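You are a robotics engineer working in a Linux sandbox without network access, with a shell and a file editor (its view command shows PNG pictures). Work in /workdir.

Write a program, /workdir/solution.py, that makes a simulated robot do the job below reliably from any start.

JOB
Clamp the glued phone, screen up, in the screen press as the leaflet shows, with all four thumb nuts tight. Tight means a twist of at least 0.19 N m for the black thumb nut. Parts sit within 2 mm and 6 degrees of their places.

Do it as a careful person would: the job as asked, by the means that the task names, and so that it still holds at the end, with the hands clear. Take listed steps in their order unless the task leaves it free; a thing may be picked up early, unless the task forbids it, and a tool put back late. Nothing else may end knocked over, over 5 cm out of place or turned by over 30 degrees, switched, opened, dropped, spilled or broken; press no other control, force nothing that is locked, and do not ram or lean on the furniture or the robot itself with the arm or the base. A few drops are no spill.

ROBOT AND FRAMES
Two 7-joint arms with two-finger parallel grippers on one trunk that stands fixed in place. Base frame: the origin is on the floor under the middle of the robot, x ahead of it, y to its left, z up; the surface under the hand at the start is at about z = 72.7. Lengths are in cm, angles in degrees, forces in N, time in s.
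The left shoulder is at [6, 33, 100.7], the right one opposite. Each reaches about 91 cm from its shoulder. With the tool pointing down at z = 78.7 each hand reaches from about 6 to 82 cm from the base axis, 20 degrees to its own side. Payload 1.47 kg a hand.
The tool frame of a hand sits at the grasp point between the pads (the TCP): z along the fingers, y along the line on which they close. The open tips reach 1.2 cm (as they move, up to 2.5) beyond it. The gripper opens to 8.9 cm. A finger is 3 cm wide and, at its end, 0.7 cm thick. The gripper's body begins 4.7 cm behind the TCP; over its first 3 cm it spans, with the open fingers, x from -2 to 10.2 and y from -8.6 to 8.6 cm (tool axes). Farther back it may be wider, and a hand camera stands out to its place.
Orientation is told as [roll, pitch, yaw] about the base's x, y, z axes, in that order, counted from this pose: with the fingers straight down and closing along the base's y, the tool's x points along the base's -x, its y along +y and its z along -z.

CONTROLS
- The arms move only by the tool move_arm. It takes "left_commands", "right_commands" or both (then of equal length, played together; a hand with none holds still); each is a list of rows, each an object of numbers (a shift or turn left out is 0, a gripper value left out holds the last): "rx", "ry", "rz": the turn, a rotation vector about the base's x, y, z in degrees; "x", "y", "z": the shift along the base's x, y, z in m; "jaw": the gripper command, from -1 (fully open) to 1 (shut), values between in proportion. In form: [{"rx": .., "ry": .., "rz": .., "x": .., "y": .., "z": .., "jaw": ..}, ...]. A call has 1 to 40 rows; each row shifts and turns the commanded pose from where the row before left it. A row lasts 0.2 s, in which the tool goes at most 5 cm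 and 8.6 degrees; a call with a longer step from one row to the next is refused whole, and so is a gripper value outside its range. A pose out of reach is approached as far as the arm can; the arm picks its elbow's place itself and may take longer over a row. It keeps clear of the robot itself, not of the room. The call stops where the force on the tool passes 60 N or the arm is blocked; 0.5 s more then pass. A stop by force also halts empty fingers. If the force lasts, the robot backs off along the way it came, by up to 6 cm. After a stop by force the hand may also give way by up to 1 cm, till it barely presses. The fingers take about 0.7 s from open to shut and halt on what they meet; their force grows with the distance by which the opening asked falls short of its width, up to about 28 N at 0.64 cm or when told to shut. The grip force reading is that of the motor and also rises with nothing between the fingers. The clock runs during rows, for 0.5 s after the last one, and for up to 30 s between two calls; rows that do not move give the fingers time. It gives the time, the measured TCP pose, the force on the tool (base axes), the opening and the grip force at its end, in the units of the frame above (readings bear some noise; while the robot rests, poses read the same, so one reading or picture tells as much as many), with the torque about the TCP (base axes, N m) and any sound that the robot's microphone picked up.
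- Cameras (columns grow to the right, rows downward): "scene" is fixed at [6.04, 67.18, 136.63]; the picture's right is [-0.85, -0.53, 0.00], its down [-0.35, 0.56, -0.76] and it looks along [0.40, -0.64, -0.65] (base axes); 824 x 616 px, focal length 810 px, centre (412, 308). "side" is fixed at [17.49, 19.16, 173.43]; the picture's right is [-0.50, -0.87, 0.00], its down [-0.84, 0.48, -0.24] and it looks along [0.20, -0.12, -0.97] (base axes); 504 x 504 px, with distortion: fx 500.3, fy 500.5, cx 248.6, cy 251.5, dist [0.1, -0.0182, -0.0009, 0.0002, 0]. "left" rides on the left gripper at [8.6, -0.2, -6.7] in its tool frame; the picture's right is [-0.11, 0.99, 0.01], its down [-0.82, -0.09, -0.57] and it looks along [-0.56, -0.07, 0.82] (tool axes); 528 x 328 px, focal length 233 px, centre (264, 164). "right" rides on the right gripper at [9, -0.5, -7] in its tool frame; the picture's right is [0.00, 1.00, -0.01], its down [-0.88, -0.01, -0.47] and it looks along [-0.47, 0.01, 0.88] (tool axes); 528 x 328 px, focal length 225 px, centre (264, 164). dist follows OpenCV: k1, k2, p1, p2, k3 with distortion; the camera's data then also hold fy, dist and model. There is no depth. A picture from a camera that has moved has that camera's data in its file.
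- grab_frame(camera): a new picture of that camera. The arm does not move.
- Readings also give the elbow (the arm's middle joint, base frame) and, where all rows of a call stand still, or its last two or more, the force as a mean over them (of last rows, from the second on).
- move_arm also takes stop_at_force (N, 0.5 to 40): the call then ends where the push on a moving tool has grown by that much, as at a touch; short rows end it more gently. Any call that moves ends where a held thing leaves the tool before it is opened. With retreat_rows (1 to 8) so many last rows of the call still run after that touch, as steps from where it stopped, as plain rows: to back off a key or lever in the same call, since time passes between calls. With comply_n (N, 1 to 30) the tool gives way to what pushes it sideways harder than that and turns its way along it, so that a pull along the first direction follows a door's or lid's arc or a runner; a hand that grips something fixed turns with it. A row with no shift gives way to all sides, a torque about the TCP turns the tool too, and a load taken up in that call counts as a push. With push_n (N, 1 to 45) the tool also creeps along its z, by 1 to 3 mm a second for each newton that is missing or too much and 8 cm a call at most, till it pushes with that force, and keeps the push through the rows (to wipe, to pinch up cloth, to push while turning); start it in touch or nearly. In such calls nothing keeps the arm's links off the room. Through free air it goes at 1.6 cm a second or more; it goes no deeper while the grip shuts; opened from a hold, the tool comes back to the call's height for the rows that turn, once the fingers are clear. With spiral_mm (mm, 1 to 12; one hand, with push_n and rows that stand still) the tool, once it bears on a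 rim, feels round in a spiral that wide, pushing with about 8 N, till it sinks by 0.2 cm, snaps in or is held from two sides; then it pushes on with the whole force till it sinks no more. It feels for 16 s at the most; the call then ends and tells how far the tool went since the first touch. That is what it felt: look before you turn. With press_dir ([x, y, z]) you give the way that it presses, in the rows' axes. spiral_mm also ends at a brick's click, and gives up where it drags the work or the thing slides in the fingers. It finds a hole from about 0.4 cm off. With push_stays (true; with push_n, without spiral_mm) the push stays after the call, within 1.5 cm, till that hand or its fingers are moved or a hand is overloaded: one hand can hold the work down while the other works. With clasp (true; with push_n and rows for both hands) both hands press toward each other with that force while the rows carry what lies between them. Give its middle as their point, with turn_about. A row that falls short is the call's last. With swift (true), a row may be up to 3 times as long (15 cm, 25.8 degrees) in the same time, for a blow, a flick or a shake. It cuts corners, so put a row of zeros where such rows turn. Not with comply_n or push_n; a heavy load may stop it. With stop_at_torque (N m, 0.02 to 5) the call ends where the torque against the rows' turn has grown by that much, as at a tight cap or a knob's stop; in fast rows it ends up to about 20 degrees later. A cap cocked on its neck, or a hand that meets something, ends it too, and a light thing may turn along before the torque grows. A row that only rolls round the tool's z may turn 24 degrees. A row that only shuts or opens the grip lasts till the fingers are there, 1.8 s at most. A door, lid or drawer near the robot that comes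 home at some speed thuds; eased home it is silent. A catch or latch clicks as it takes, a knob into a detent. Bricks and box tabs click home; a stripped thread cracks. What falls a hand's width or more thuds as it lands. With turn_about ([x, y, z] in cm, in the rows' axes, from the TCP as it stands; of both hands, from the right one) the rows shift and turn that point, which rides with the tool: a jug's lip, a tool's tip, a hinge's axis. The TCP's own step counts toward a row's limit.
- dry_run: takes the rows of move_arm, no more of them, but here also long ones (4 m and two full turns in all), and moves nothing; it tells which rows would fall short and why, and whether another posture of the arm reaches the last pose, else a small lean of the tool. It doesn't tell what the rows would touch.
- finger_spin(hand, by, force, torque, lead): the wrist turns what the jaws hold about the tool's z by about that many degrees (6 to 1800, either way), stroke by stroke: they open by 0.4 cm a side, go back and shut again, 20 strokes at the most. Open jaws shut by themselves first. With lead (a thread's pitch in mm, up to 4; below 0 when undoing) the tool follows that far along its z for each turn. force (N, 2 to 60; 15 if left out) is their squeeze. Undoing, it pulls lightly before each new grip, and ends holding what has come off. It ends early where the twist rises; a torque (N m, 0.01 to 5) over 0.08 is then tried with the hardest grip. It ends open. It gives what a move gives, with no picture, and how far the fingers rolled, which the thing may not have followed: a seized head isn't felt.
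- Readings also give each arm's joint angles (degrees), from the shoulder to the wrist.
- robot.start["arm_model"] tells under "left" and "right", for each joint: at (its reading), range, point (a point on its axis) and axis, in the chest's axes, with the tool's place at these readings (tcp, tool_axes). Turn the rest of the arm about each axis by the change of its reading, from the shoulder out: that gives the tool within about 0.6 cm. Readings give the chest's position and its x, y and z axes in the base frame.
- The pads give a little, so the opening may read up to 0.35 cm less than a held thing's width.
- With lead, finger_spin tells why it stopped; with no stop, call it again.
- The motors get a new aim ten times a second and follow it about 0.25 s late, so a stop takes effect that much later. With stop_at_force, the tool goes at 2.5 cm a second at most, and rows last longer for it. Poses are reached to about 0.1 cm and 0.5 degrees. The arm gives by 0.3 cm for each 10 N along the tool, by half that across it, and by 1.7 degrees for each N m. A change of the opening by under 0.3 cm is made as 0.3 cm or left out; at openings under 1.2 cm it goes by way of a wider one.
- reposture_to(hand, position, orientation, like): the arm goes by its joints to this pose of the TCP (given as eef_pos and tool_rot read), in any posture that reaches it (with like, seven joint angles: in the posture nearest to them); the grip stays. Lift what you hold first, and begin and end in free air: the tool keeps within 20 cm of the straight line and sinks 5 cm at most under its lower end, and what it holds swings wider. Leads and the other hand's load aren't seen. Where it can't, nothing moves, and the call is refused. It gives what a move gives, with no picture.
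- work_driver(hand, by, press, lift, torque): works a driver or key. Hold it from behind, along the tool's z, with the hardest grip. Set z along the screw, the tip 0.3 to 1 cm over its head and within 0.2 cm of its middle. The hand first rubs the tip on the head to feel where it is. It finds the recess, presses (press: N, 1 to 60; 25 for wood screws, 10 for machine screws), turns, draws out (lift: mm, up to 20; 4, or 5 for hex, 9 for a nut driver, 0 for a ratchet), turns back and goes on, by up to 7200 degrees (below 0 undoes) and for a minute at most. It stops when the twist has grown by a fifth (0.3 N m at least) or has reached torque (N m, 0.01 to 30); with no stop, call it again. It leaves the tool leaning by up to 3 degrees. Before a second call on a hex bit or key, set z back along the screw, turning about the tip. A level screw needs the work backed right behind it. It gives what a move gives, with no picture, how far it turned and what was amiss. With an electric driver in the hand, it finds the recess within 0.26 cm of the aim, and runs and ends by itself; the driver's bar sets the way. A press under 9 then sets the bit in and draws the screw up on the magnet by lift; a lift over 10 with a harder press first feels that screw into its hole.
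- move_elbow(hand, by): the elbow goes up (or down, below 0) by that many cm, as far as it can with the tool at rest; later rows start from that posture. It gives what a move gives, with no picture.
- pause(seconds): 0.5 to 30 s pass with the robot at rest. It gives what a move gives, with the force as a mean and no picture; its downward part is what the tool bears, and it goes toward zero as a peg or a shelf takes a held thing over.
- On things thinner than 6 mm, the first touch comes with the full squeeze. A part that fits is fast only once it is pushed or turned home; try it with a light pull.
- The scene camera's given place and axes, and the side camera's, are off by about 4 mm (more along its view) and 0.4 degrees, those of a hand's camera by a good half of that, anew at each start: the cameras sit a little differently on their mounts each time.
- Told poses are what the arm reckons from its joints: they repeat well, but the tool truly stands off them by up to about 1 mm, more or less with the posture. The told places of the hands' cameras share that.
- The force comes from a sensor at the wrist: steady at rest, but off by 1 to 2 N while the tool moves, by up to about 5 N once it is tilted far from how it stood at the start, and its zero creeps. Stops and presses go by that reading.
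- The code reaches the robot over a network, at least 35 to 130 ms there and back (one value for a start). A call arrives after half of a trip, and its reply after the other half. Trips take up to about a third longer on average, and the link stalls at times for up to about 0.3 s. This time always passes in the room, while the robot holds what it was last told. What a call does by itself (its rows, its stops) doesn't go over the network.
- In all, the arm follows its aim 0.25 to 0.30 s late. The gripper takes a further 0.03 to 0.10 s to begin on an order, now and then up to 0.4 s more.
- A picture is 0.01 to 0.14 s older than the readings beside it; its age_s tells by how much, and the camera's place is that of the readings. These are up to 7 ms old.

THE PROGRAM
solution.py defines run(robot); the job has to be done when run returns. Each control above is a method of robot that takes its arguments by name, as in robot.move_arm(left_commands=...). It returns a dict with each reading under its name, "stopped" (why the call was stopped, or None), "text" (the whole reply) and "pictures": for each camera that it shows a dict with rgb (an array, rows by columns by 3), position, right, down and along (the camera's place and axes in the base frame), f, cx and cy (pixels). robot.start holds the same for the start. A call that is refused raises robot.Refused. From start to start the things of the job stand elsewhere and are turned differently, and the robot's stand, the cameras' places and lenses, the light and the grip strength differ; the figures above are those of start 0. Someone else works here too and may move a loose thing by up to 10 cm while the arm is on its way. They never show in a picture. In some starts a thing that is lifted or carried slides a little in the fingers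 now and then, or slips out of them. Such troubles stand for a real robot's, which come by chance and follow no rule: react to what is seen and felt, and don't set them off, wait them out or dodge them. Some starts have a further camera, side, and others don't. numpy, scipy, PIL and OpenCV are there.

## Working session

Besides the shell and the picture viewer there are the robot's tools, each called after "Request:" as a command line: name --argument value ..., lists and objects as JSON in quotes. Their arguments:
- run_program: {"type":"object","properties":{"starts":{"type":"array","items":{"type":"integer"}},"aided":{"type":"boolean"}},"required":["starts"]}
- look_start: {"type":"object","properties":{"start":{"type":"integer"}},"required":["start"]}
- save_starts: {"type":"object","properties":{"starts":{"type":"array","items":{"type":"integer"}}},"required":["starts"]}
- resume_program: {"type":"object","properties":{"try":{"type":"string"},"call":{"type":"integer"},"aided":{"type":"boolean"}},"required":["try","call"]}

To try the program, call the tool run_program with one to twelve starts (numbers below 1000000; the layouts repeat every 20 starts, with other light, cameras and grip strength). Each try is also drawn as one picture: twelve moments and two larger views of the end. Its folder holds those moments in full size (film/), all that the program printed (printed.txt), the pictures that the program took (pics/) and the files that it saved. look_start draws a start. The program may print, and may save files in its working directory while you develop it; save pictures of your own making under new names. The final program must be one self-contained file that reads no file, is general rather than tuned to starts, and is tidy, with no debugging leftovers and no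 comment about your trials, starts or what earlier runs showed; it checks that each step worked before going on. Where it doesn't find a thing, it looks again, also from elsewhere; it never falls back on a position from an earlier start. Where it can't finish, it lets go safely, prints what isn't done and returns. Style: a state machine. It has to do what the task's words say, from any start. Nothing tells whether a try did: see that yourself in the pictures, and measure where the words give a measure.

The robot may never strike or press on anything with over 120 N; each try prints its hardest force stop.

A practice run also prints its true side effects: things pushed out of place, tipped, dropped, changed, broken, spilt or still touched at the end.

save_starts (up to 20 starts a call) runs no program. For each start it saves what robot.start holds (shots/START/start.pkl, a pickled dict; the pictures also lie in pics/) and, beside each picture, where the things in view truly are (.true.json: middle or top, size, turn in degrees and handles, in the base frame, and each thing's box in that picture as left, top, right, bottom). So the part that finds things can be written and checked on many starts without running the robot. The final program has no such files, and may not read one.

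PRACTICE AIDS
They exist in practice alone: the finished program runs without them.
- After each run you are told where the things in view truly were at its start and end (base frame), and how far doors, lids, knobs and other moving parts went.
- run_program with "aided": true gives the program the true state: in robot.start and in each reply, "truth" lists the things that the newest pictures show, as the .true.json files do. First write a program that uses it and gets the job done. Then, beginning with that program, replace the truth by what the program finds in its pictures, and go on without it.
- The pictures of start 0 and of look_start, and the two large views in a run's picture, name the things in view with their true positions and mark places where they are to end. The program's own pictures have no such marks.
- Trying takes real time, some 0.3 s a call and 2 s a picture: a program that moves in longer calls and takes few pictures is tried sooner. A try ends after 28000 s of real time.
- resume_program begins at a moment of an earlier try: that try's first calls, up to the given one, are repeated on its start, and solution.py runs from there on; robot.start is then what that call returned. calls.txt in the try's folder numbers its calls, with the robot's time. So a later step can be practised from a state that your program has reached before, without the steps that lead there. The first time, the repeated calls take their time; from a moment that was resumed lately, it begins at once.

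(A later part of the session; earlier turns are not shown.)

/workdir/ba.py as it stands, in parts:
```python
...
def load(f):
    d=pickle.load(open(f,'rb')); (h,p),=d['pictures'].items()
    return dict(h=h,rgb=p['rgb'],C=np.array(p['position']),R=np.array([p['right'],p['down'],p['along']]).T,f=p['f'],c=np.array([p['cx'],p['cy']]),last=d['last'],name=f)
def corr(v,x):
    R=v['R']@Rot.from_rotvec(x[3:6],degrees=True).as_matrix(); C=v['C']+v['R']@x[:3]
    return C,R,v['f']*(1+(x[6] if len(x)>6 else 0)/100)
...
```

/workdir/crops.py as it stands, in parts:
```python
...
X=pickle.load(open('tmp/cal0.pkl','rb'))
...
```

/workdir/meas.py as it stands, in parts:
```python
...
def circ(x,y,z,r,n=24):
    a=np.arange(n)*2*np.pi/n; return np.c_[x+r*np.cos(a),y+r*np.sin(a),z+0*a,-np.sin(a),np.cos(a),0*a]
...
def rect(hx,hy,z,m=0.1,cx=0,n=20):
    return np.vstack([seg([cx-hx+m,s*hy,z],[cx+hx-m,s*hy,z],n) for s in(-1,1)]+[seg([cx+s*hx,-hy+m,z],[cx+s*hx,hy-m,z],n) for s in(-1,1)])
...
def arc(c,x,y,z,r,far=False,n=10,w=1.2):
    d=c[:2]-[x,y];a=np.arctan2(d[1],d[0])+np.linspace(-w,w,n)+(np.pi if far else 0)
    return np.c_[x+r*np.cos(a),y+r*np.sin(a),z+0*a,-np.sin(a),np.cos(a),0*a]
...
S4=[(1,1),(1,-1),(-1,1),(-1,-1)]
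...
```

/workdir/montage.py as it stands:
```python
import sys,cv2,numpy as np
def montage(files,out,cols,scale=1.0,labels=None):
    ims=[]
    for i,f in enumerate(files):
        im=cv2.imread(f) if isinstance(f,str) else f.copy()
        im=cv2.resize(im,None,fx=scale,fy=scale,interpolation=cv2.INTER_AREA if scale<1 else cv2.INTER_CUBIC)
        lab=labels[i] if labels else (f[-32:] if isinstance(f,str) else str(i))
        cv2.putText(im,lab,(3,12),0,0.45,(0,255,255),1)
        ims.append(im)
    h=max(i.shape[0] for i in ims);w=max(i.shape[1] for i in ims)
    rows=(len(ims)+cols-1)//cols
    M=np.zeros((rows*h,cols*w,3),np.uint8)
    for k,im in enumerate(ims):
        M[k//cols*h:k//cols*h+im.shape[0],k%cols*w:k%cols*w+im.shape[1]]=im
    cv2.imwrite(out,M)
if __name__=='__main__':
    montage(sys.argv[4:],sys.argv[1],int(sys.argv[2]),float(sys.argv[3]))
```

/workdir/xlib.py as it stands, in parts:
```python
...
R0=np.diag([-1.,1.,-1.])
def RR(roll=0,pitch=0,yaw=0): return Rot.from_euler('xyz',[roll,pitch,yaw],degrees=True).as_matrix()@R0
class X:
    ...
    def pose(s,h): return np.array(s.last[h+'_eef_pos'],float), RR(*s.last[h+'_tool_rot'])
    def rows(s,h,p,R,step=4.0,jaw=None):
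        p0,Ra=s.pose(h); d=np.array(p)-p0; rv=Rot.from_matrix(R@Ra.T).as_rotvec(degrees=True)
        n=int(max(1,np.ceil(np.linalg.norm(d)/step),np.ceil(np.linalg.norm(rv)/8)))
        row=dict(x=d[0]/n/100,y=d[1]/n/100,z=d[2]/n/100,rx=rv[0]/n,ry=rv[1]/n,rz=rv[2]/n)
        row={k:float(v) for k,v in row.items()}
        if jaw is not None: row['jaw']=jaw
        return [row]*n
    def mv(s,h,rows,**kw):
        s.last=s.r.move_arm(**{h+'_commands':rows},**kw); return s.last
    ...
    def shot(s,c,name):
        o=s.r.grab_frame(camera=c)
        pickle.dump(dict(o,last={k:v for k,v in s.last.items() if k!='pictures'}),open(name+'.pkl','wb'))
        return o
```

View /workdir/tmp/a.png

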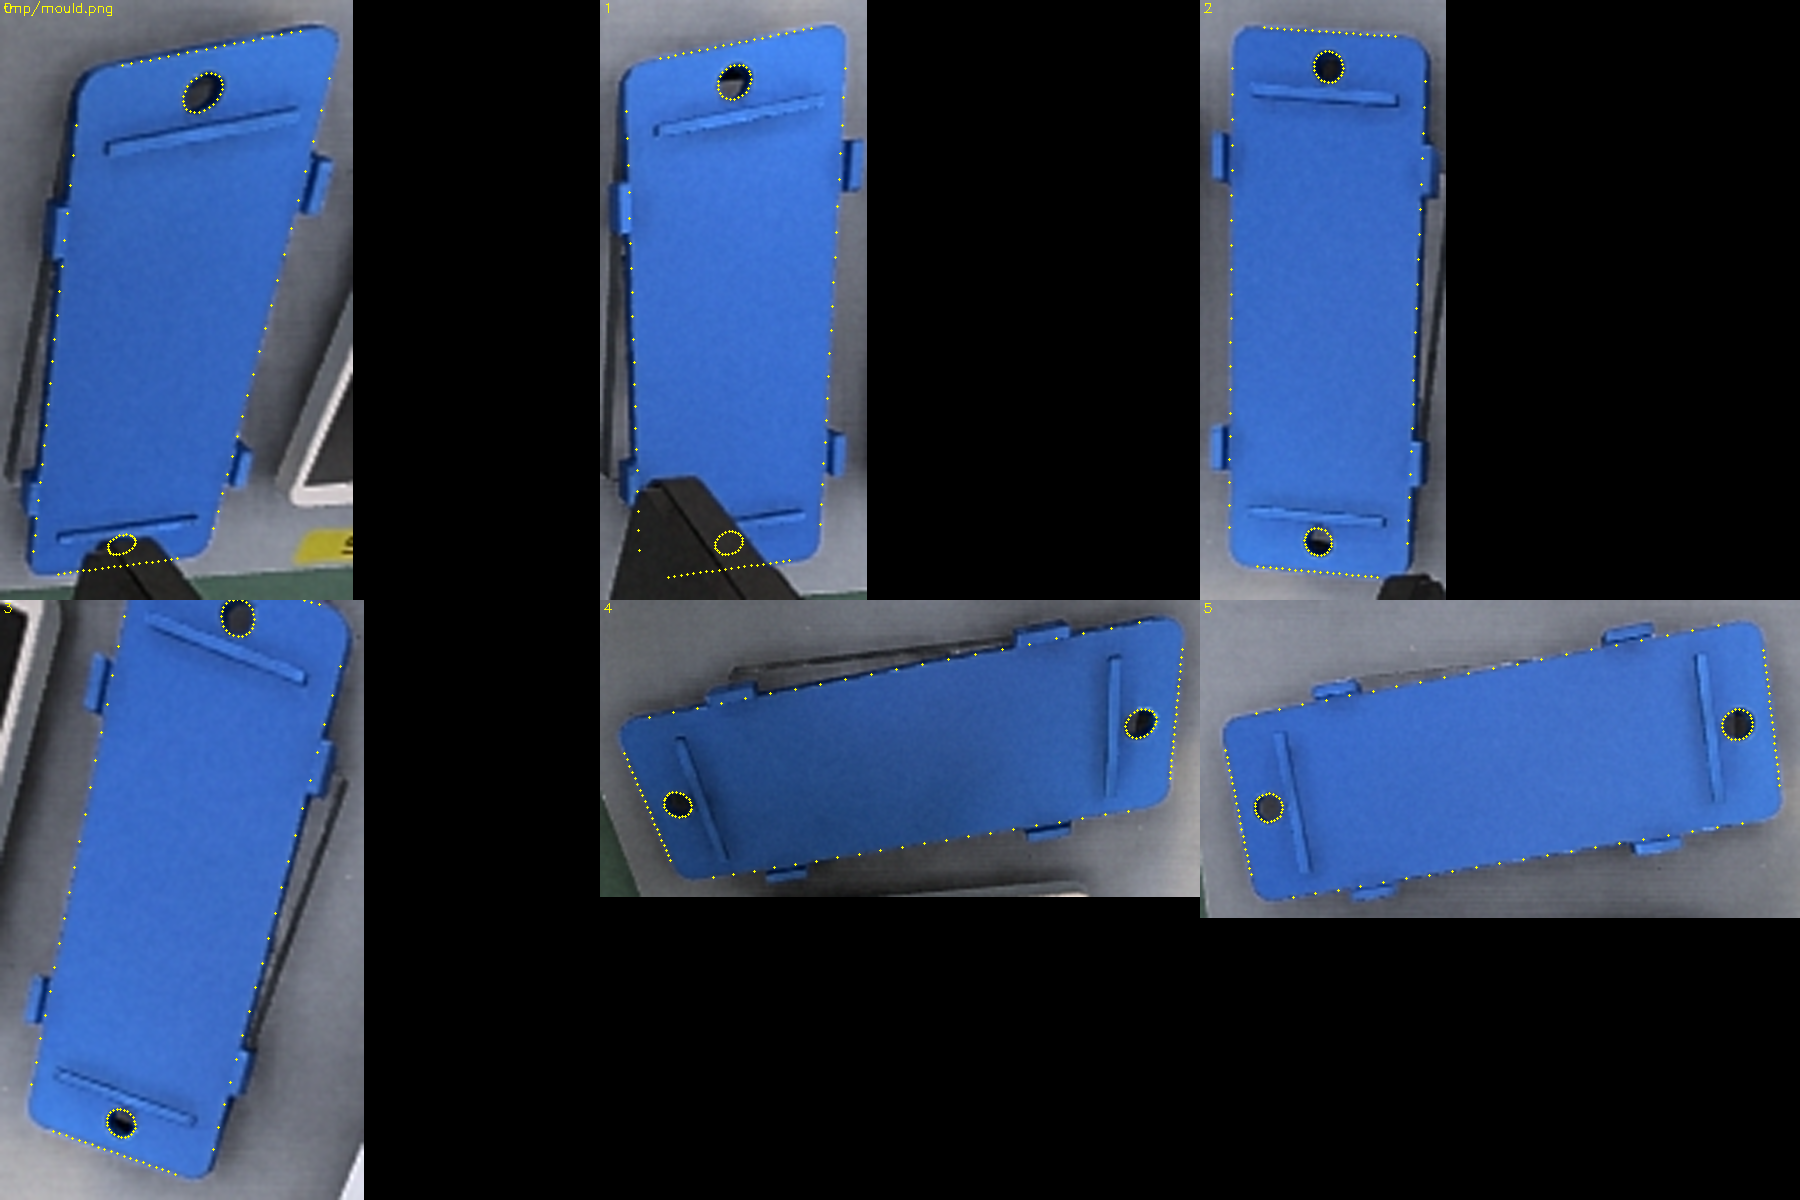

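View /workdir/tmp/b.png

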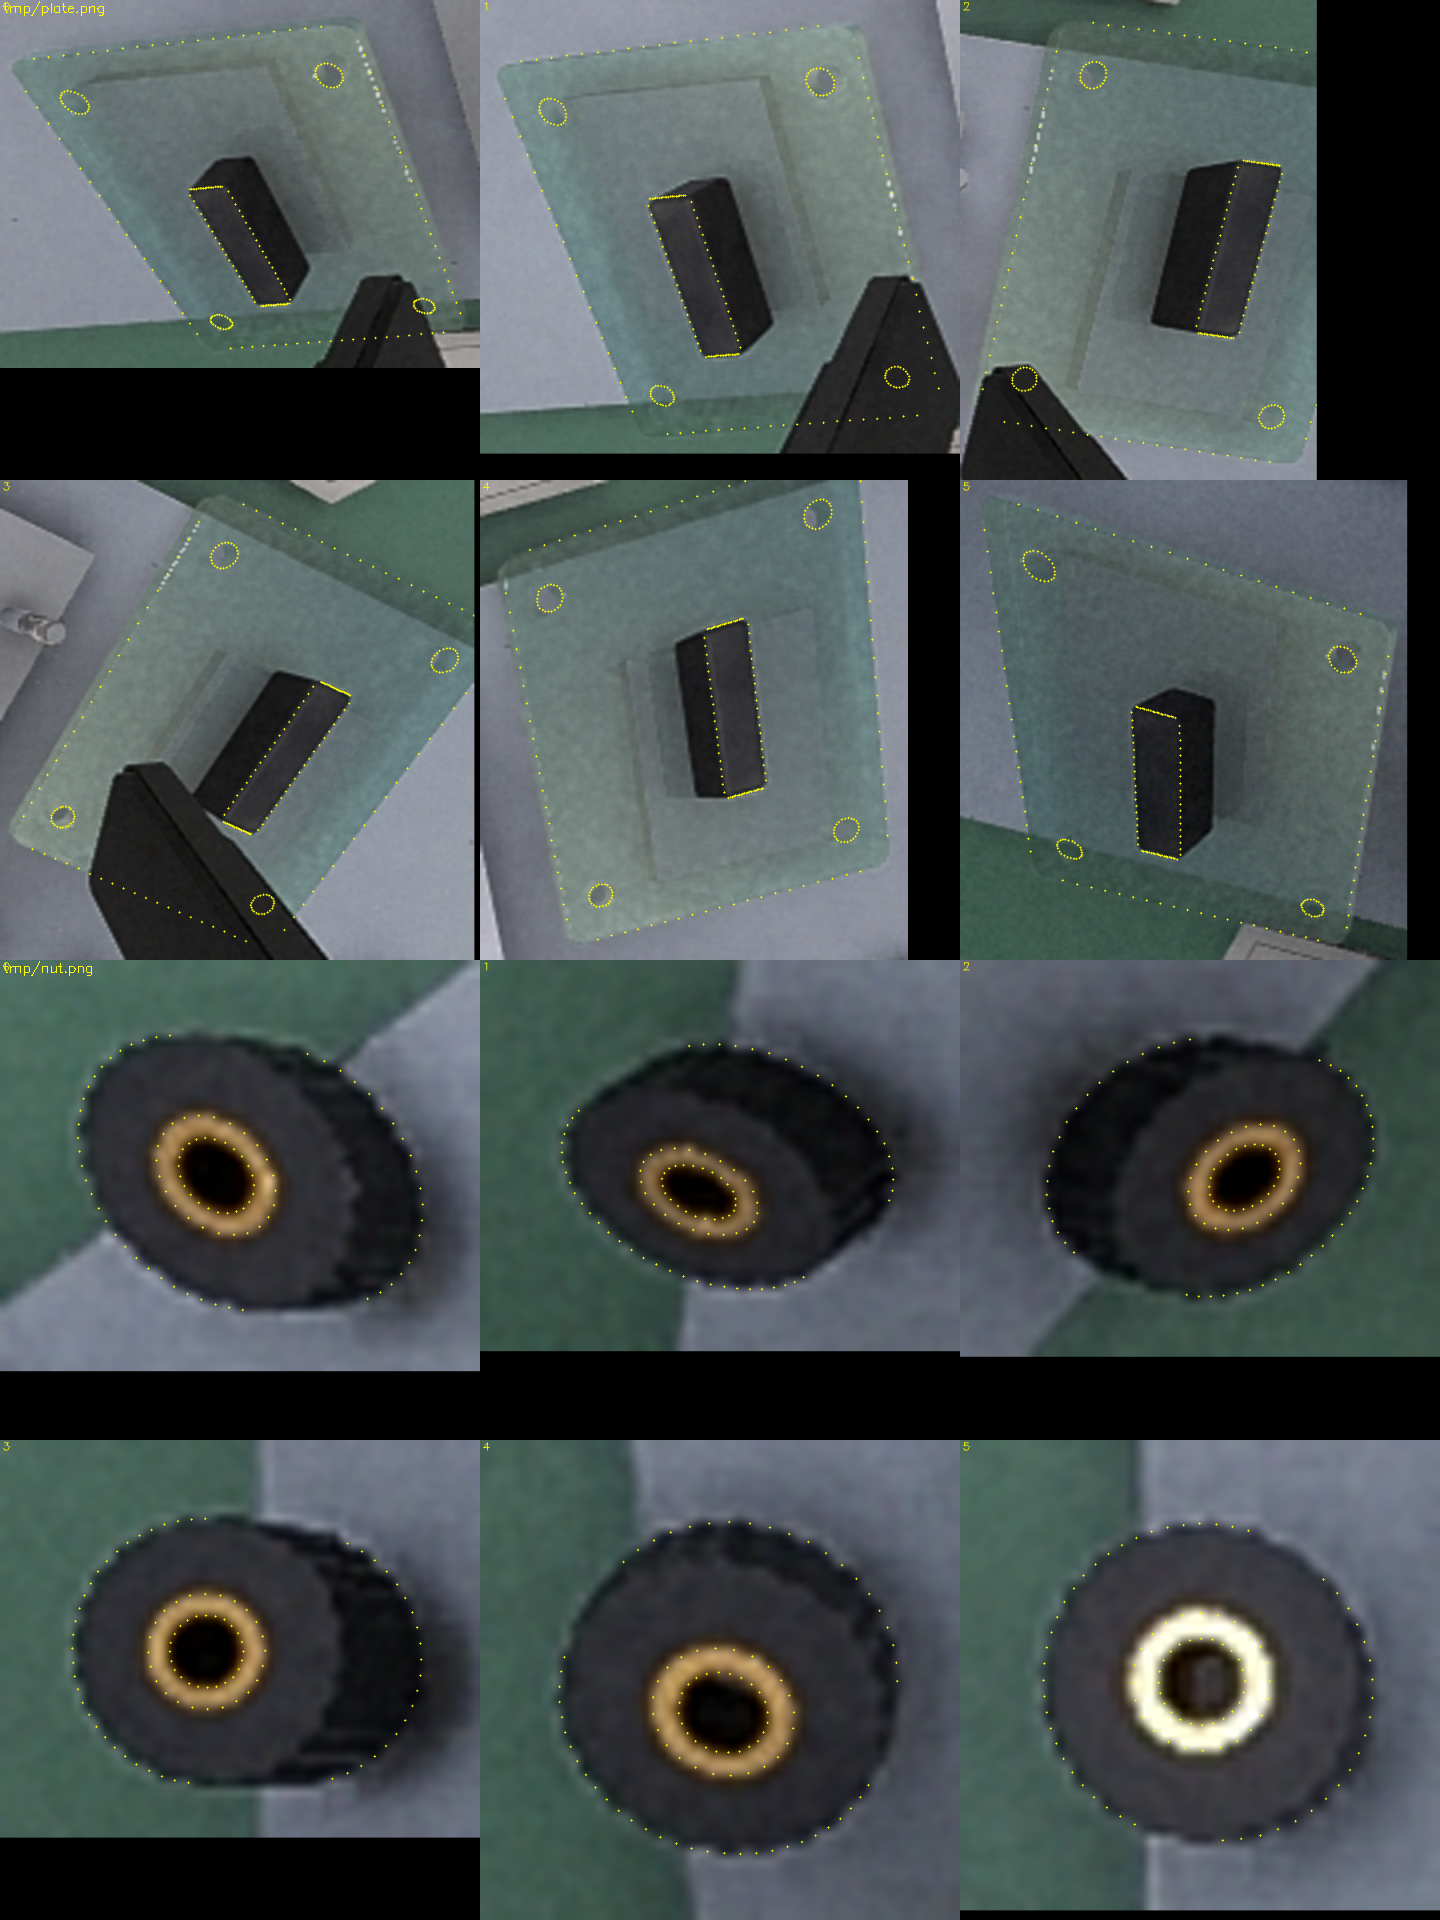

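```bash
cd /workdir; cat > perr.py <<'E'
from meas import *
st=pickle.load(open('shots/0/start.pkl','rb'));AM=st['arm_model']
def fk(h,q):
    m=AM[h];R=np.eye(3);t=np.zeros(3);ax=[];pt=[]
    for a,p,d in zip(np.array(m['axis']),np.array(m['point']),np.array(q)-m['at']):
        ax.append(R@a);pt.append(R@p+t+[0,0,100.7]);Q=Rot.from_rotvec(a*d,degrees=True).as_matrix();t=t+R@(p-Q@p);R=R@Q
    return R@m['tcp']+t+[0,0,100.7],np.array(ax),np.array(pt)
O=[(lambda c:np.vstack([rect(8.925,6.395,0,n=30),circ(6.98,0,0,.403),circ(-6.98,0,0,.403)]+[circ(a*5.63,b*4.66,4.64,.275) for a,b in S4]),[49.866,.434,74.693,-.3]),
(lambda c:np.vstack([circ(6.96,0,0,.424),circ(-6.96,0,0,.424),rect(7.912,2.798,0,.8)]),[52.121,14.16,74.66,4.386]),
(lambda c:np.vstack([rect(5.863,2.767,0,.8),rect(4.835,2.506,0,.1,.204)]),[51.882,22.03,74.976,-.262]),
(lambda c:rect(14.388,33.963,0,n=80),[47.48,.645,73.498,-.3]),
(lambda c:rect(2.869,.712,0),[54.926,-14.757,77.02,.46]),
(lambda c:np.vstack([circ(0,0,0,.382),circ(0,0,0,.607)]),[33.771,-11.532,74.942,0]),
(lambda c:np.vstack([circ(0,0,0,.382),circ(0,0,0,.607)]),[46.8,-27.6,74.942,0]),
(lambda c:np.vstack([circ(0,0,0,.843),circ(0,0,0,.426)]),[35.522,20.685,75.29,0]),
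]+[(lambda c:np.vstack([arc(c,0,0,0,1.037,True,20,1.9),circ(0,0,0,.447)]),[x,y,74.625,0]) for x,y in [(42,-9.95),(41.95,-15.94),(41.85,-21.9),(41.8,-27.95)]]
xo=np.array([o[1] for o in O]);xv=np.array([X[v['h']] for v in V])
def pj(v,x,P):
    C,R,f=corr(v,x);q=(P-C)@R;return q[:,:2]/q[:,2:]*f+v['c']-0.5,q[:,2]
def W(o,E): R=Rot.from_euler('z',o[3],degrees=True).as_matrix();return E[:,:3]@R.T+o[:3],E[:,3:]@R.T
no=xo.size
for s in (3,2,1.5,1,1,.8,.8):
    H=np.zeros((no+xv.size,)*2);g=np.zeros(len(H));ee=[]
    for i,v in enumerate(V):
        for j,(m,_) in enumerate(O):
            E=m(v['C']-xo[j,:3]);Q,T=W(xo[j],E);uv,z=pj(v,xv[i],Q);ok=(z>3)&(uv[:,0]>6)&(uv[:,0]<521)&(uv[:,1]>6)&(uv[:,1]<(222 if v['h']=='right' else 182))
            if ok.sum()<5: continue
            E,Q,T,uv=E[ok],Q[ok],T[ok],uv[ok];t=pj(v,xv[i],Q+T*.01)[0]-uv;t/=np.linalg.norm(t,axis=1)[:,None];n=np.c_[-t[:,1],t[:,0]]
            d=np.arange(-6,6.01,.25);G=uv[:,None]+d[None,:,None]*n[:,None]
            pr=sum(cv2.remap(v['im'],*(G+k*t[:,None]).astype(np.float32).transpose(2,0,1),cv2.INTER_CUBIC) for k in(-1,0,1))/3
            gr=np.linalg.norm(pr[:,4:]-pr[:,:-4],axis=2);d=d[2:-2]
            pk=np.zeros_like(gr);pk[:,1:-1]=(gr[:,1:-1]>=gr[:,2:])&(gr[:,1:-1]>=gr[:,:-2])
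            k=np.clip(np.argmax(pk*gr*np.exp(-d**2/2/s**2),1),1,len(d)-2);ii=np.arange(len(k))
            a,b,c=gr[ii,k-1],gr[ii,k],gr[ii,k+1];dd=np.clip(d[k]+.125*(a-c)/np.minimum(a-2*b+c,-1e-6),-6,6)
            w=np.clip((b-4)/15,0,1)**2/(1+(dd/(.5*s))**2)/.09
            J=np.array([((pj(v,xv[i],W(xo[j]+e*1e-4,E)[0])[0]-uv)*n).sum(1)/1e-4 for e in np.eye(4)]+[((pj(v,xv[i]+e*1e-4,Q)[0]-uv)*n).sum(1)/1e-4 for e in np.eye(6)]).T
            ix=np.r_[4*j:4*j+4,no+6*i:no+6*i+6];H[np.ix_(ix,ix)]+=J.T@(J*w[:,None]);g[ix]+=J.T@(w*dd);ee.append(dd[w>1])
    Hv=H.copy()
    pri=np.r_[np.ones(no)*1e-2,np.ones(xv.size)*10];H+=np.diag(pri);g[no:]-=10*(xv-np.array([X[v['h']] for v in V])).ravel()
    dx=np.linalg.solve(H,g);xo+=dx[:no].reshape(-1,4);xv+=dx[no:].reshape(-1,6)
print('res',np.median(abs(np.concatenate(ee))));np.set_printoptions(precision=3,suppress=True,linewidth=200);print(xo[:5])
for h in ('right','left'):
    A=[];b=[];names=[];L=[]
    for i,v in enumerate(V):
        if v['h']!=h: continue
        q=v['last'][h+'_joint angles'];tcp,ax,pt=fk(h,q)
        Jq=np.vstack([v['R'].T@np.cross(ax,v['C']-pt).T*np.pi/180,v['R'].T@ax.T])
        Jb=np.block([[v['R'].T,v['R'].T@np.cross(np.eye(3),v['C']-[50,0,75]).T*np.pi/180],[np.zeros((3,3)),v['R'].T]])
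        A.append(np.hstack([np.eye(6),Jb,Jq]));b.append(xv[i]);names.append(v['name'][-7:-4])
        Cv=np.linalg.inv(Hv[no+6*i:no+6*i+6,no+6*i:no+6*i+6]+np.eye(6))*4+np.diag([.005]*3+[.01]*3)**2;L.append(np.linalg.cholesky(np.linalg.inv(Cv)).T)
    for n in (6,12,19):
        x=np.linalg.lstsq(np.vstack([l@a[:,:n] for l,a in zip(L,A)]+[np.eye(n)*5]),np.concatenate([l@y for l,y in zip(L,b)]+[np.zeros(n)]),rcond=None)[0]
        r=np.array([y-a[:,:n]@x for a,y in zip(A,b)]);e=r[:,:3]+np.cross(np.radians(r[:,3:]),[0,0,20])
        print(h,n,x,'rms',np.sqrt((r**2).mean(0)),'at20',np.sqrt((e**2).mean(0)),np.median(abs(e),0))
    if h=='right':
        for nm,a,c in zip(names,r,e): print(nm,a,c)
E
time python3 perr.py
```

```text
res 0.1490391120314598
[[ 49.815   0.487  74.708  -0.29 ]
 [ 52.073  14.224  74.664   4.344]
 [ 51.855  22.055  74.975  -0.357]
 [ 47.436   0.584  73.503  -0.304]
 [ 54.887 -14.716  76.985   0.759]]
right 6 [ 0.043 -0.031  0.166 -0.003 -0.171  0.249] rms [0.084 0.057 0.071 0.174 0.225 0.103] at20 [0.08  0.073 0.071] [0.054 0.056 0.036]
right 12 [ 0.03   0.047  0.037  0.055 -0.212  0.394 -0.009  0.089 -0.144  0.084  0.041  0.183] rms [0.077 0.069 0.066 0.182 0.217 0.093] at20 [0.052 0.047 0.066] [0.019 0.038 0.035]
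right 19 [ 0.001 -0.002  0.139  0.059 -0.164  0.187  0.05  -0.094 -0.07  -0.097  0.052  0.025 -0.076 -0.088  0.203  0.094  0.14  -0.173  0.079] rms [0.071 0.054 0.063 0.154 0.195 0.074] at20 [0.045 0.039 0.063] [0.013 0.02  0.019]
r00 [ 0.034 -0.04  -0.025 -0.089  0.01   0.03 ] [ 0.037 -0.009 -0.025]
r01 [ 0.027  0.01  -0.017  0.042 -0.004 -0.052] [ 0.026 -0.005 -0.017]
r02 [ 0.007  0.001 -0.     0.049  0.013  0.021] [ 0.011 -0.016 -0.   ]
r03 [-0.015 -0.057 -0.011 -0.115  0.027 -0.013] [-0.006 -0.017 -0.011]
r04 [-0.023 -0.073 -0.002 -0.093  0.077 -0.021] [ 0.004 -0.04  -0.002]
r05 [ 0.009 -0.063 -0.007 -0.054  0.005 -0.054] [ 0.011 -0.044 -0.007]
r06 [ 0.    -0.05   0.014  0.038 -0.005 -0.012] [-0.002 -0.063  0.014]
r07 [ 0.009 -0.035  0.035 -0.006 -0.057 -0.043] [-0.011 -0.033  0.035]
r08 [-0.022 -0.142  0.01  -0.149  0.015 -0.013] [-0.017 -0.09   0.01 ]
r09 [-0.026 -0.043 -0.013 -0.062  0.092  0.02 ] [ 0.006 -0.021 -0.013]
r10 [-0.016 -0.069 -0.007 -0.256  0.034  0.007] [-0.004  0.02  -0.007]
r11 [-0.    -0.006 -0.004 -0.085  0.095 -0.028] [ 0.033  0.023 -0.004]
r12 [-0.019 -0.002  0.056 -0.04   0.094  0.01 ] [0.014 0.012 0.056]
r13 [-0.015 -0.02   0.001 -0.004  0.053 -0.005] [ 0.003 -0.019  0.001]
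r14 [ 0.03  -0.019  0.016 -0.038 -0.095 -0.096] [-0.003 -0.005  0.016]
r15 [-0.023 -0.015 -0.02  -0.088  0.046  0.007] [-0.007  0.016 -0.02 ]
r16 [-0.028 -0.031  0.022 -0.021  0.038 -0.034] [-0.015 -0.023  0.022]
r17 [ 0.016 -0.005  0.028 -0.094 -0.011  0.005] [0.013 0.028 0.028]
r18 [ 0.02   0.002  0.023  0.005 -0.016 -0.025] [ 0.014 -0.     0.023]
r19 [-0.01   0.026  0.01   0.009 -0.073 -0.007] [-0.036  0.023  0.01 ]
r20 [ 0.011 -0.021 -0.022 -0.071 -0.111 -0.057] [-0.027  0.004 -0.022]
r21 [-0.024 -0.047  0.081 -0.176  0.062 -0.002] [-0.002  0.015  0.081]
r22 [-0.06  -0.003  0.103 -0.087  0.162  0.024] [-0.004  0.027  0.103]
r23 [ 0.161 -0.13   0.087 -0.406 -0.48   0.021] [-0.006  0.012  0.087]
r24 [ 0.061  0.082 -0.002  0.223 -0.306 -0.037] [-0.045  0.004 -0.002]
/a0 [ 0.101 -0.013 -0.049 -0.041 -0.094  0.035] [ 0.069  0.002 -0.049]
/a1 [ 0.006 -0.032  0.04   0.102  0.005  0.042] [ 0.008 -0.068  0.04 ]
/a2 [ 0.042  0.013  0.004 -0.101 -0.065  0.07 ] [0.02  0.049 0.004]
/a3 [-0.198  0.027 -0.133  0.033  0.758  0.339] [ 0.066  0.016 -0.133]
/a4 [-0.074 -0.065 -0.    -0.214  0.006 -0.003] [-0.072  0.009 -0.   ]
/a5 [ 0.126 -0.114  0.101 -0.397 -0.45   0.028] [-0.031  0.024  0.101]
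/a6 [-0.218  0.019  0.244 -0.343  0.045 -0.146] [-0.203  0.139  0.244]
left 6 [ 0.079  0.056  0.118 -0.117 -0.034 -0.02 ] rms [0.167 0.08  0.106 0.263 0.479 0.152] at20 [0.04  0.049 0.106] [0.025 0.042 0.048]
left 12 [ 0.086  0.104  0.086 -0.038 -0.026 -0.15  -0.061 -0.027 -0.079  0.123  0.148 -0.132] rms [0.156 0.073 0.108 0.272 0.453 0.136] at20 [0.028 0.036 0.108] [0.014 0.018 0.041]
left 19 [ 0.086  0.116  0.046 -0.066 -0.093 -0.003  0.026 -0.035 -0.098  0.062  0.033  0.03  -0.018 -0.058 -0.022 -0.06  -0.003  0.159  0.019] rms [0.163 0.076 0.098 0.256 0.438 0.148] at20 [0.025 0.04  0.098] [0.015 0.021 0.039]
real	0m2.888s
user	0m2.784s
sys	0m0.187s
```

```bash
cd /workdir; cat > fing.py <<'E'
import pickle,glob,numpy as np,cv2
from montage import montage
from xlib import RR
from scipy.spatial.transform import Rotation as Rot
ims=[]
np.set_printoptions(precision=2,suppress=True,linewidth=200)
for s in (0,1,2,3,4,5,6,7,8,9,20,21,41,61):
    d=pickle.load(open(f'shots/{s}/start.pkl','rb'));l=''
    for h in ('left','right'):
        p=d['pictures'][h];R=RR(*d[h+'_tool_rot']);C=R.T@(np.array(p['position'])-d[h+'_eef_pos']);A=R.T@np.array([p['right'],p['down'],p['along']]).T
        l+='%s %s %s f%.0f %s '%(h,C,A[:,2],p['f'],[k for k in p if k in('dist','fy')])
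        if s in(1,2,4):
            im=((p['rgb'][150:,100:430,::-1]/255.)**.6*255).astype(np.uint8);im=cv2.resize(im,None,fx=2.8,fy=2.8,interpolation=cv2.INTER_CUBIC)
            for sg in(-1,1):
              for x in(-1.5,1.5):
                for y in (0,.7):
                  for z in (1.2,0,-1,-2):
                    q=(np.array([x,sg*(d[h+'_width']/2+y),z])-C)@A;uv=q[:2]/q[2]*p['f']+[p['cx'],p['cy']]
                    cv2.circle(im,tuple(((uv-[100,150])*2.8).astype(int)),2,(0,255,255) if x>0 else (0,0,255),-1)
            ims.append(im)
    print(s,l,'dist' in d['pictures']['scene'],d['pictures']['scene']['f'],d['pictures'].get('side',{}).get('model'))
montage(ims,'tmp/a.png',2)
E
python3 fing.py
```

```text
0 left [ 8.65 -0.21 -6.67] [-0.56 -0.07  0.83] f233 [] right [ 9.08 -0.45 -6.87] [-0.47  0.01  0.88] f225 []  False 810.4 radial
1 left [ 9.21 -0.4  -6.44] [-0.48 -0.02  0.88] f205 [] right [ 8.73  0.26 -6.38] [-0.54  0.03  0.84] f204 []  False 694.7 radial
2 left [ 8.8   0.28 -6.75] [-0.57  0.01  0.82] f244 [] right [ 9.27  0.53 -6.46] [-0.52  0.02  0.85] f210 []  False 779.1 radial
3 left [ 9.3  -0.14 -6.39] [-0.47  0.02  0.88] f227 [] right [ 8.98  0.07 -6.5 ] [-0.55 -0.05  0.83] f202 []  False 796.9 radial
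4 left [ 9.3   0.34 -6.51] [-0.47  0.    0.88] f201 [] right [ 8.91  0.25 -6.86] [-0.58  0.05  0.81] f243 []  False 750.1 radial
5 left [ 8.72  0.22 -6.65] [-0.53 -0.06  0.84] f215 [] right [ 9.02 -0.14 -6.88] [-0.51  0.06  0.86] f225 []  False 795.2 radial
6 left [ 9.39  0.56 -6.74] [-0.51 -0.02  0.86] f240 [] right [ 9.33  0.22 -6.64] [-0.49 -0.06  0.87] f221 []  False 722.8 radial
7 left [ 9.27  0.44 -6.75] [-0.52  0.03  0.85] f200 [] right [ 8.3  -0.28 -6.34] [-0.5  -0.06  0.86] f213 []  False 846.2 radial
8 left [ 9.17 -0.63 -6.71] [-0.46  0.06  0.88] f224 [] right [ 8.31 -0.34 -6.32] [-0.47  0.03  0.88] f200 []  False 790.5 radial
9 left [ 8.81  0.06 -6.67] [-0.45  0.03  0.89] f230 [] right [ 9.01 -0.13 -6.57] [-0.46 -0.05  0.89] f244 []  False 738.4 radial
20 left [ 9.37  0.32 -6.87] [-0.53 -0.01  0.85] f216 [] right [ 8.43 -0.36 -6.54] [-0.53 -0.01  0.85] f216 []  False 747.8 radial
21 left [ 8.8   0.35 -6.44] [-0.54 -0.01  0.84] f218 [] right [ 8.69  0.61 -6.94] [-0.46 -0.04  0.89] f200 []  False 749.1 radial
41 left [ 8.78 -0.11 -6.39] [-0.5   0.02  0.87] f204 [] right [ 9.    0.05 -6.63] [-0.45 -0.05  0.89] f202 []  False 728.0 radial
61 left [ 9.25  0.2  -6.82] [-0.49 -0.07  0.87] f244 [] right [ 8.92 -0.04 -6.35] [-0.49  0.04  0.87] f230 []  False 762.6 radial
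```

View /workdir/tmp/a.png

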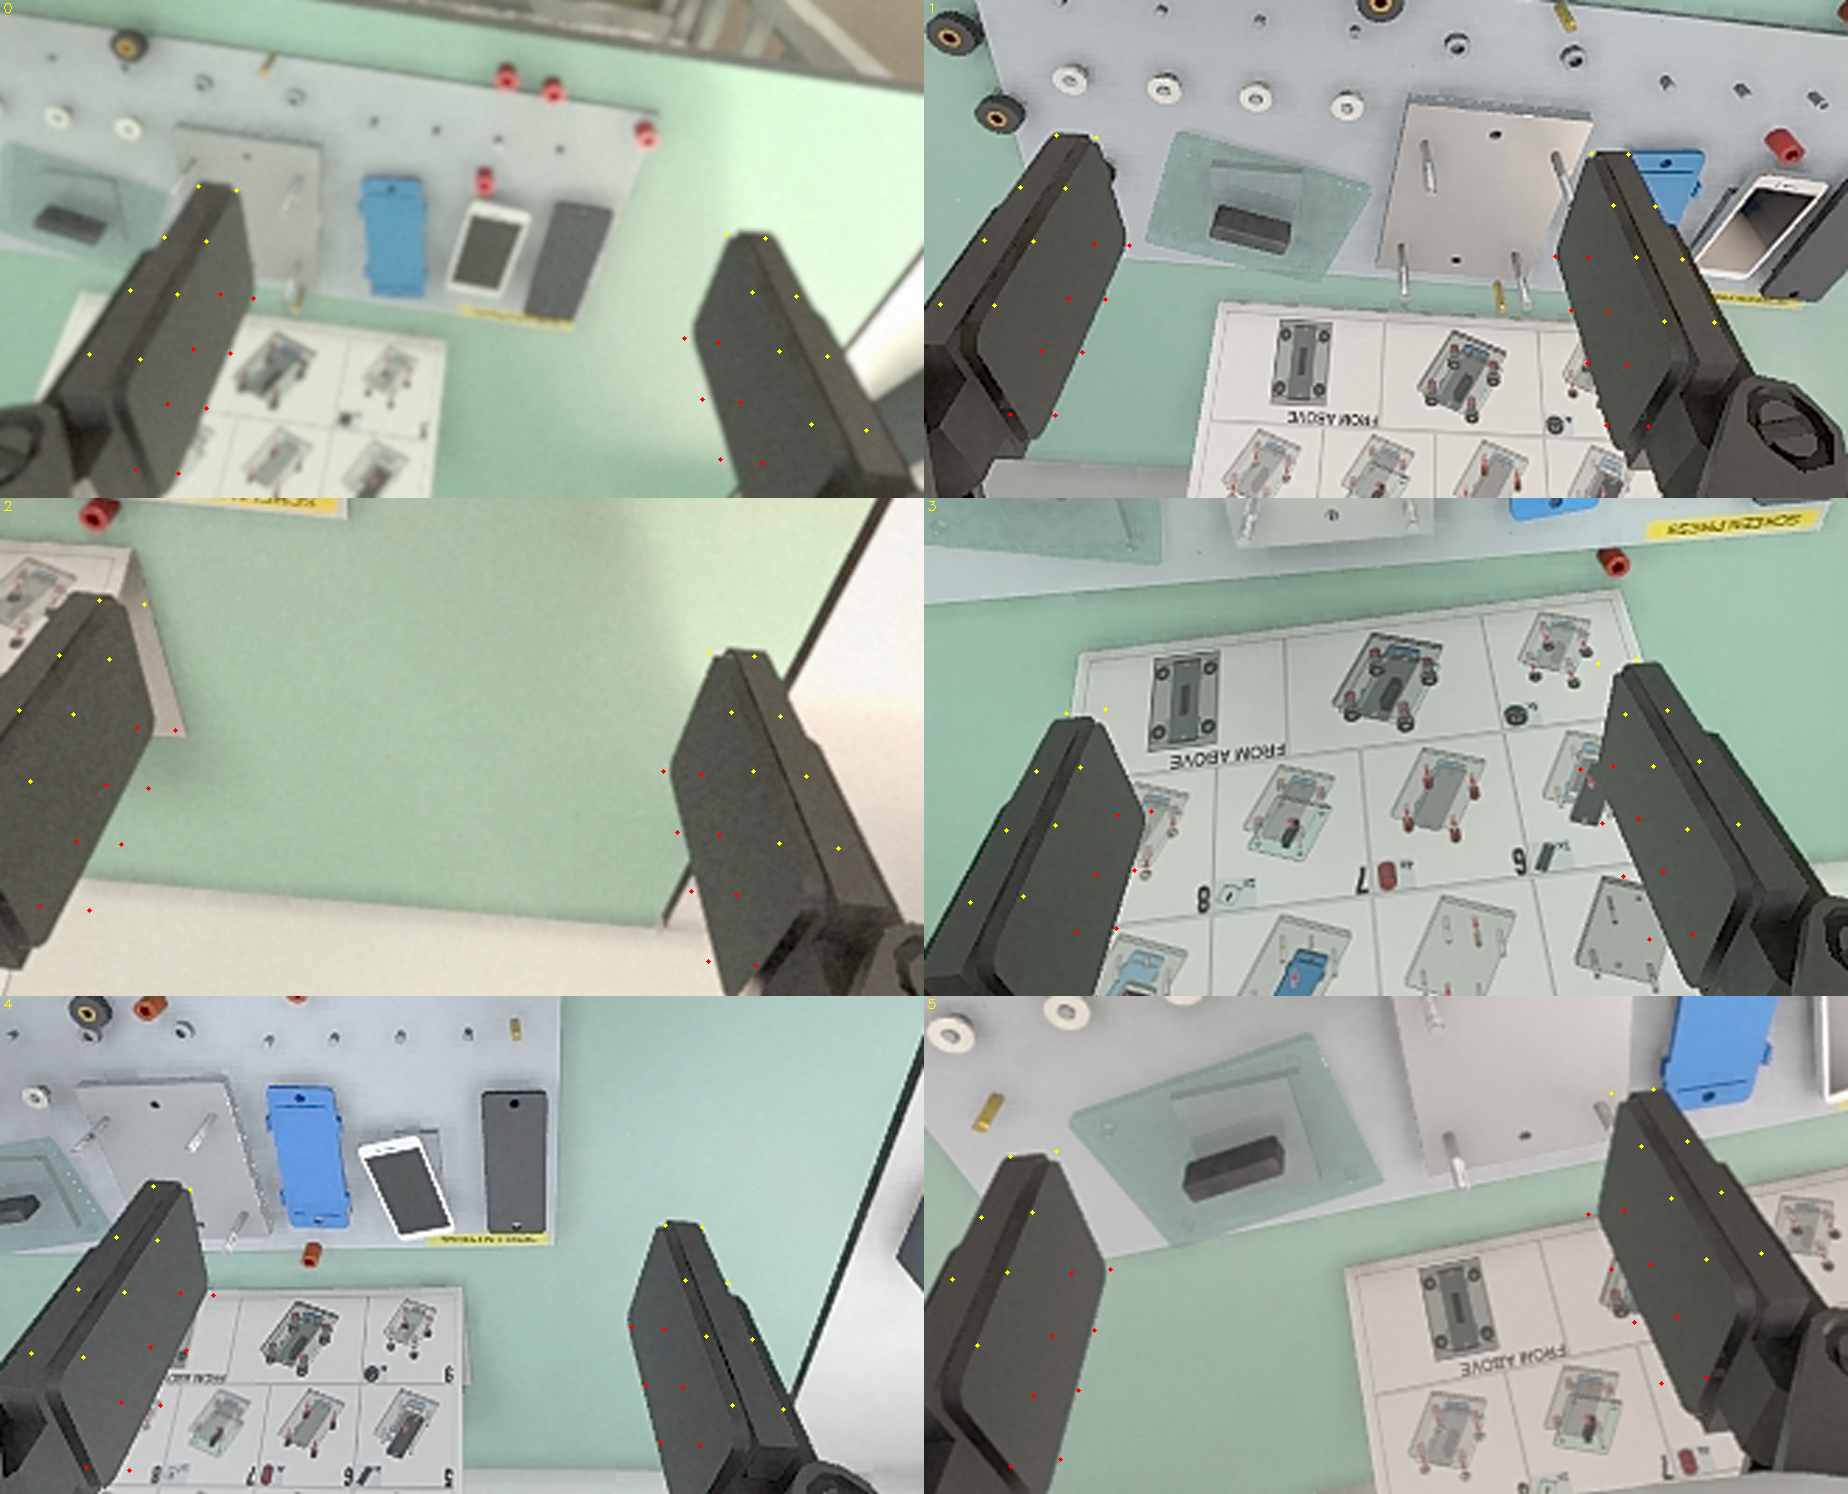

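```bash
cd /workdir; cat > x3.py <<'E'
def run(robot):
    x=X(robot)
    def ori(yaw,lean): return RR(0,0,yaw)@Rot.from_euler('y',lean,degrees=True).as_matrix()
    def rpy(R): return [float(a) for a in Rot.from_matrix(R@R0.T).as_euler('xyz',degrees=True)]
    for h,sg in (('left',1),('right',-1)):
        p,R=x.pose(h)
        x.mv(h,x.rows(h,[38,sg*36,106],R))
    for h,sg in (('left',1),('right',-1)):
        try:
            x.last=robot.reposture_to(hand=h,position=[36,sg*40,106],orientation=rpy(ori(180,10)),like=[-13,-25,0,125,0,70,-13])
        except robot.Refused as e: print('refused',e)
        print(x.last[h+'_joint angles'],x.last['t'],x.last['stopped'])
    x.shot('scene','scene')
    if 'side' in robot.start['pictures']: x.shot('side','side')
    for h,sg in (('left',1),('right',-1)):
        for k,(p,lean,j) in enumerate([([52,sg*14,104],40,-1),([56,sg*24,102],32,0),([56,sg*2,100],32,.75),([50,sg*12,98],32,-.5)]):
            x.mv(h,x.rows(h,p,ori(180,lean),jaw=j)+[{}]*3);x.shot(h,h[0]+str(k))
        x.mv(h,x.rows(h,[36,sg*40,106],ori(180,10)))
E
cat xlib.py x3.py > solution.py
```

```text
(no output)
```

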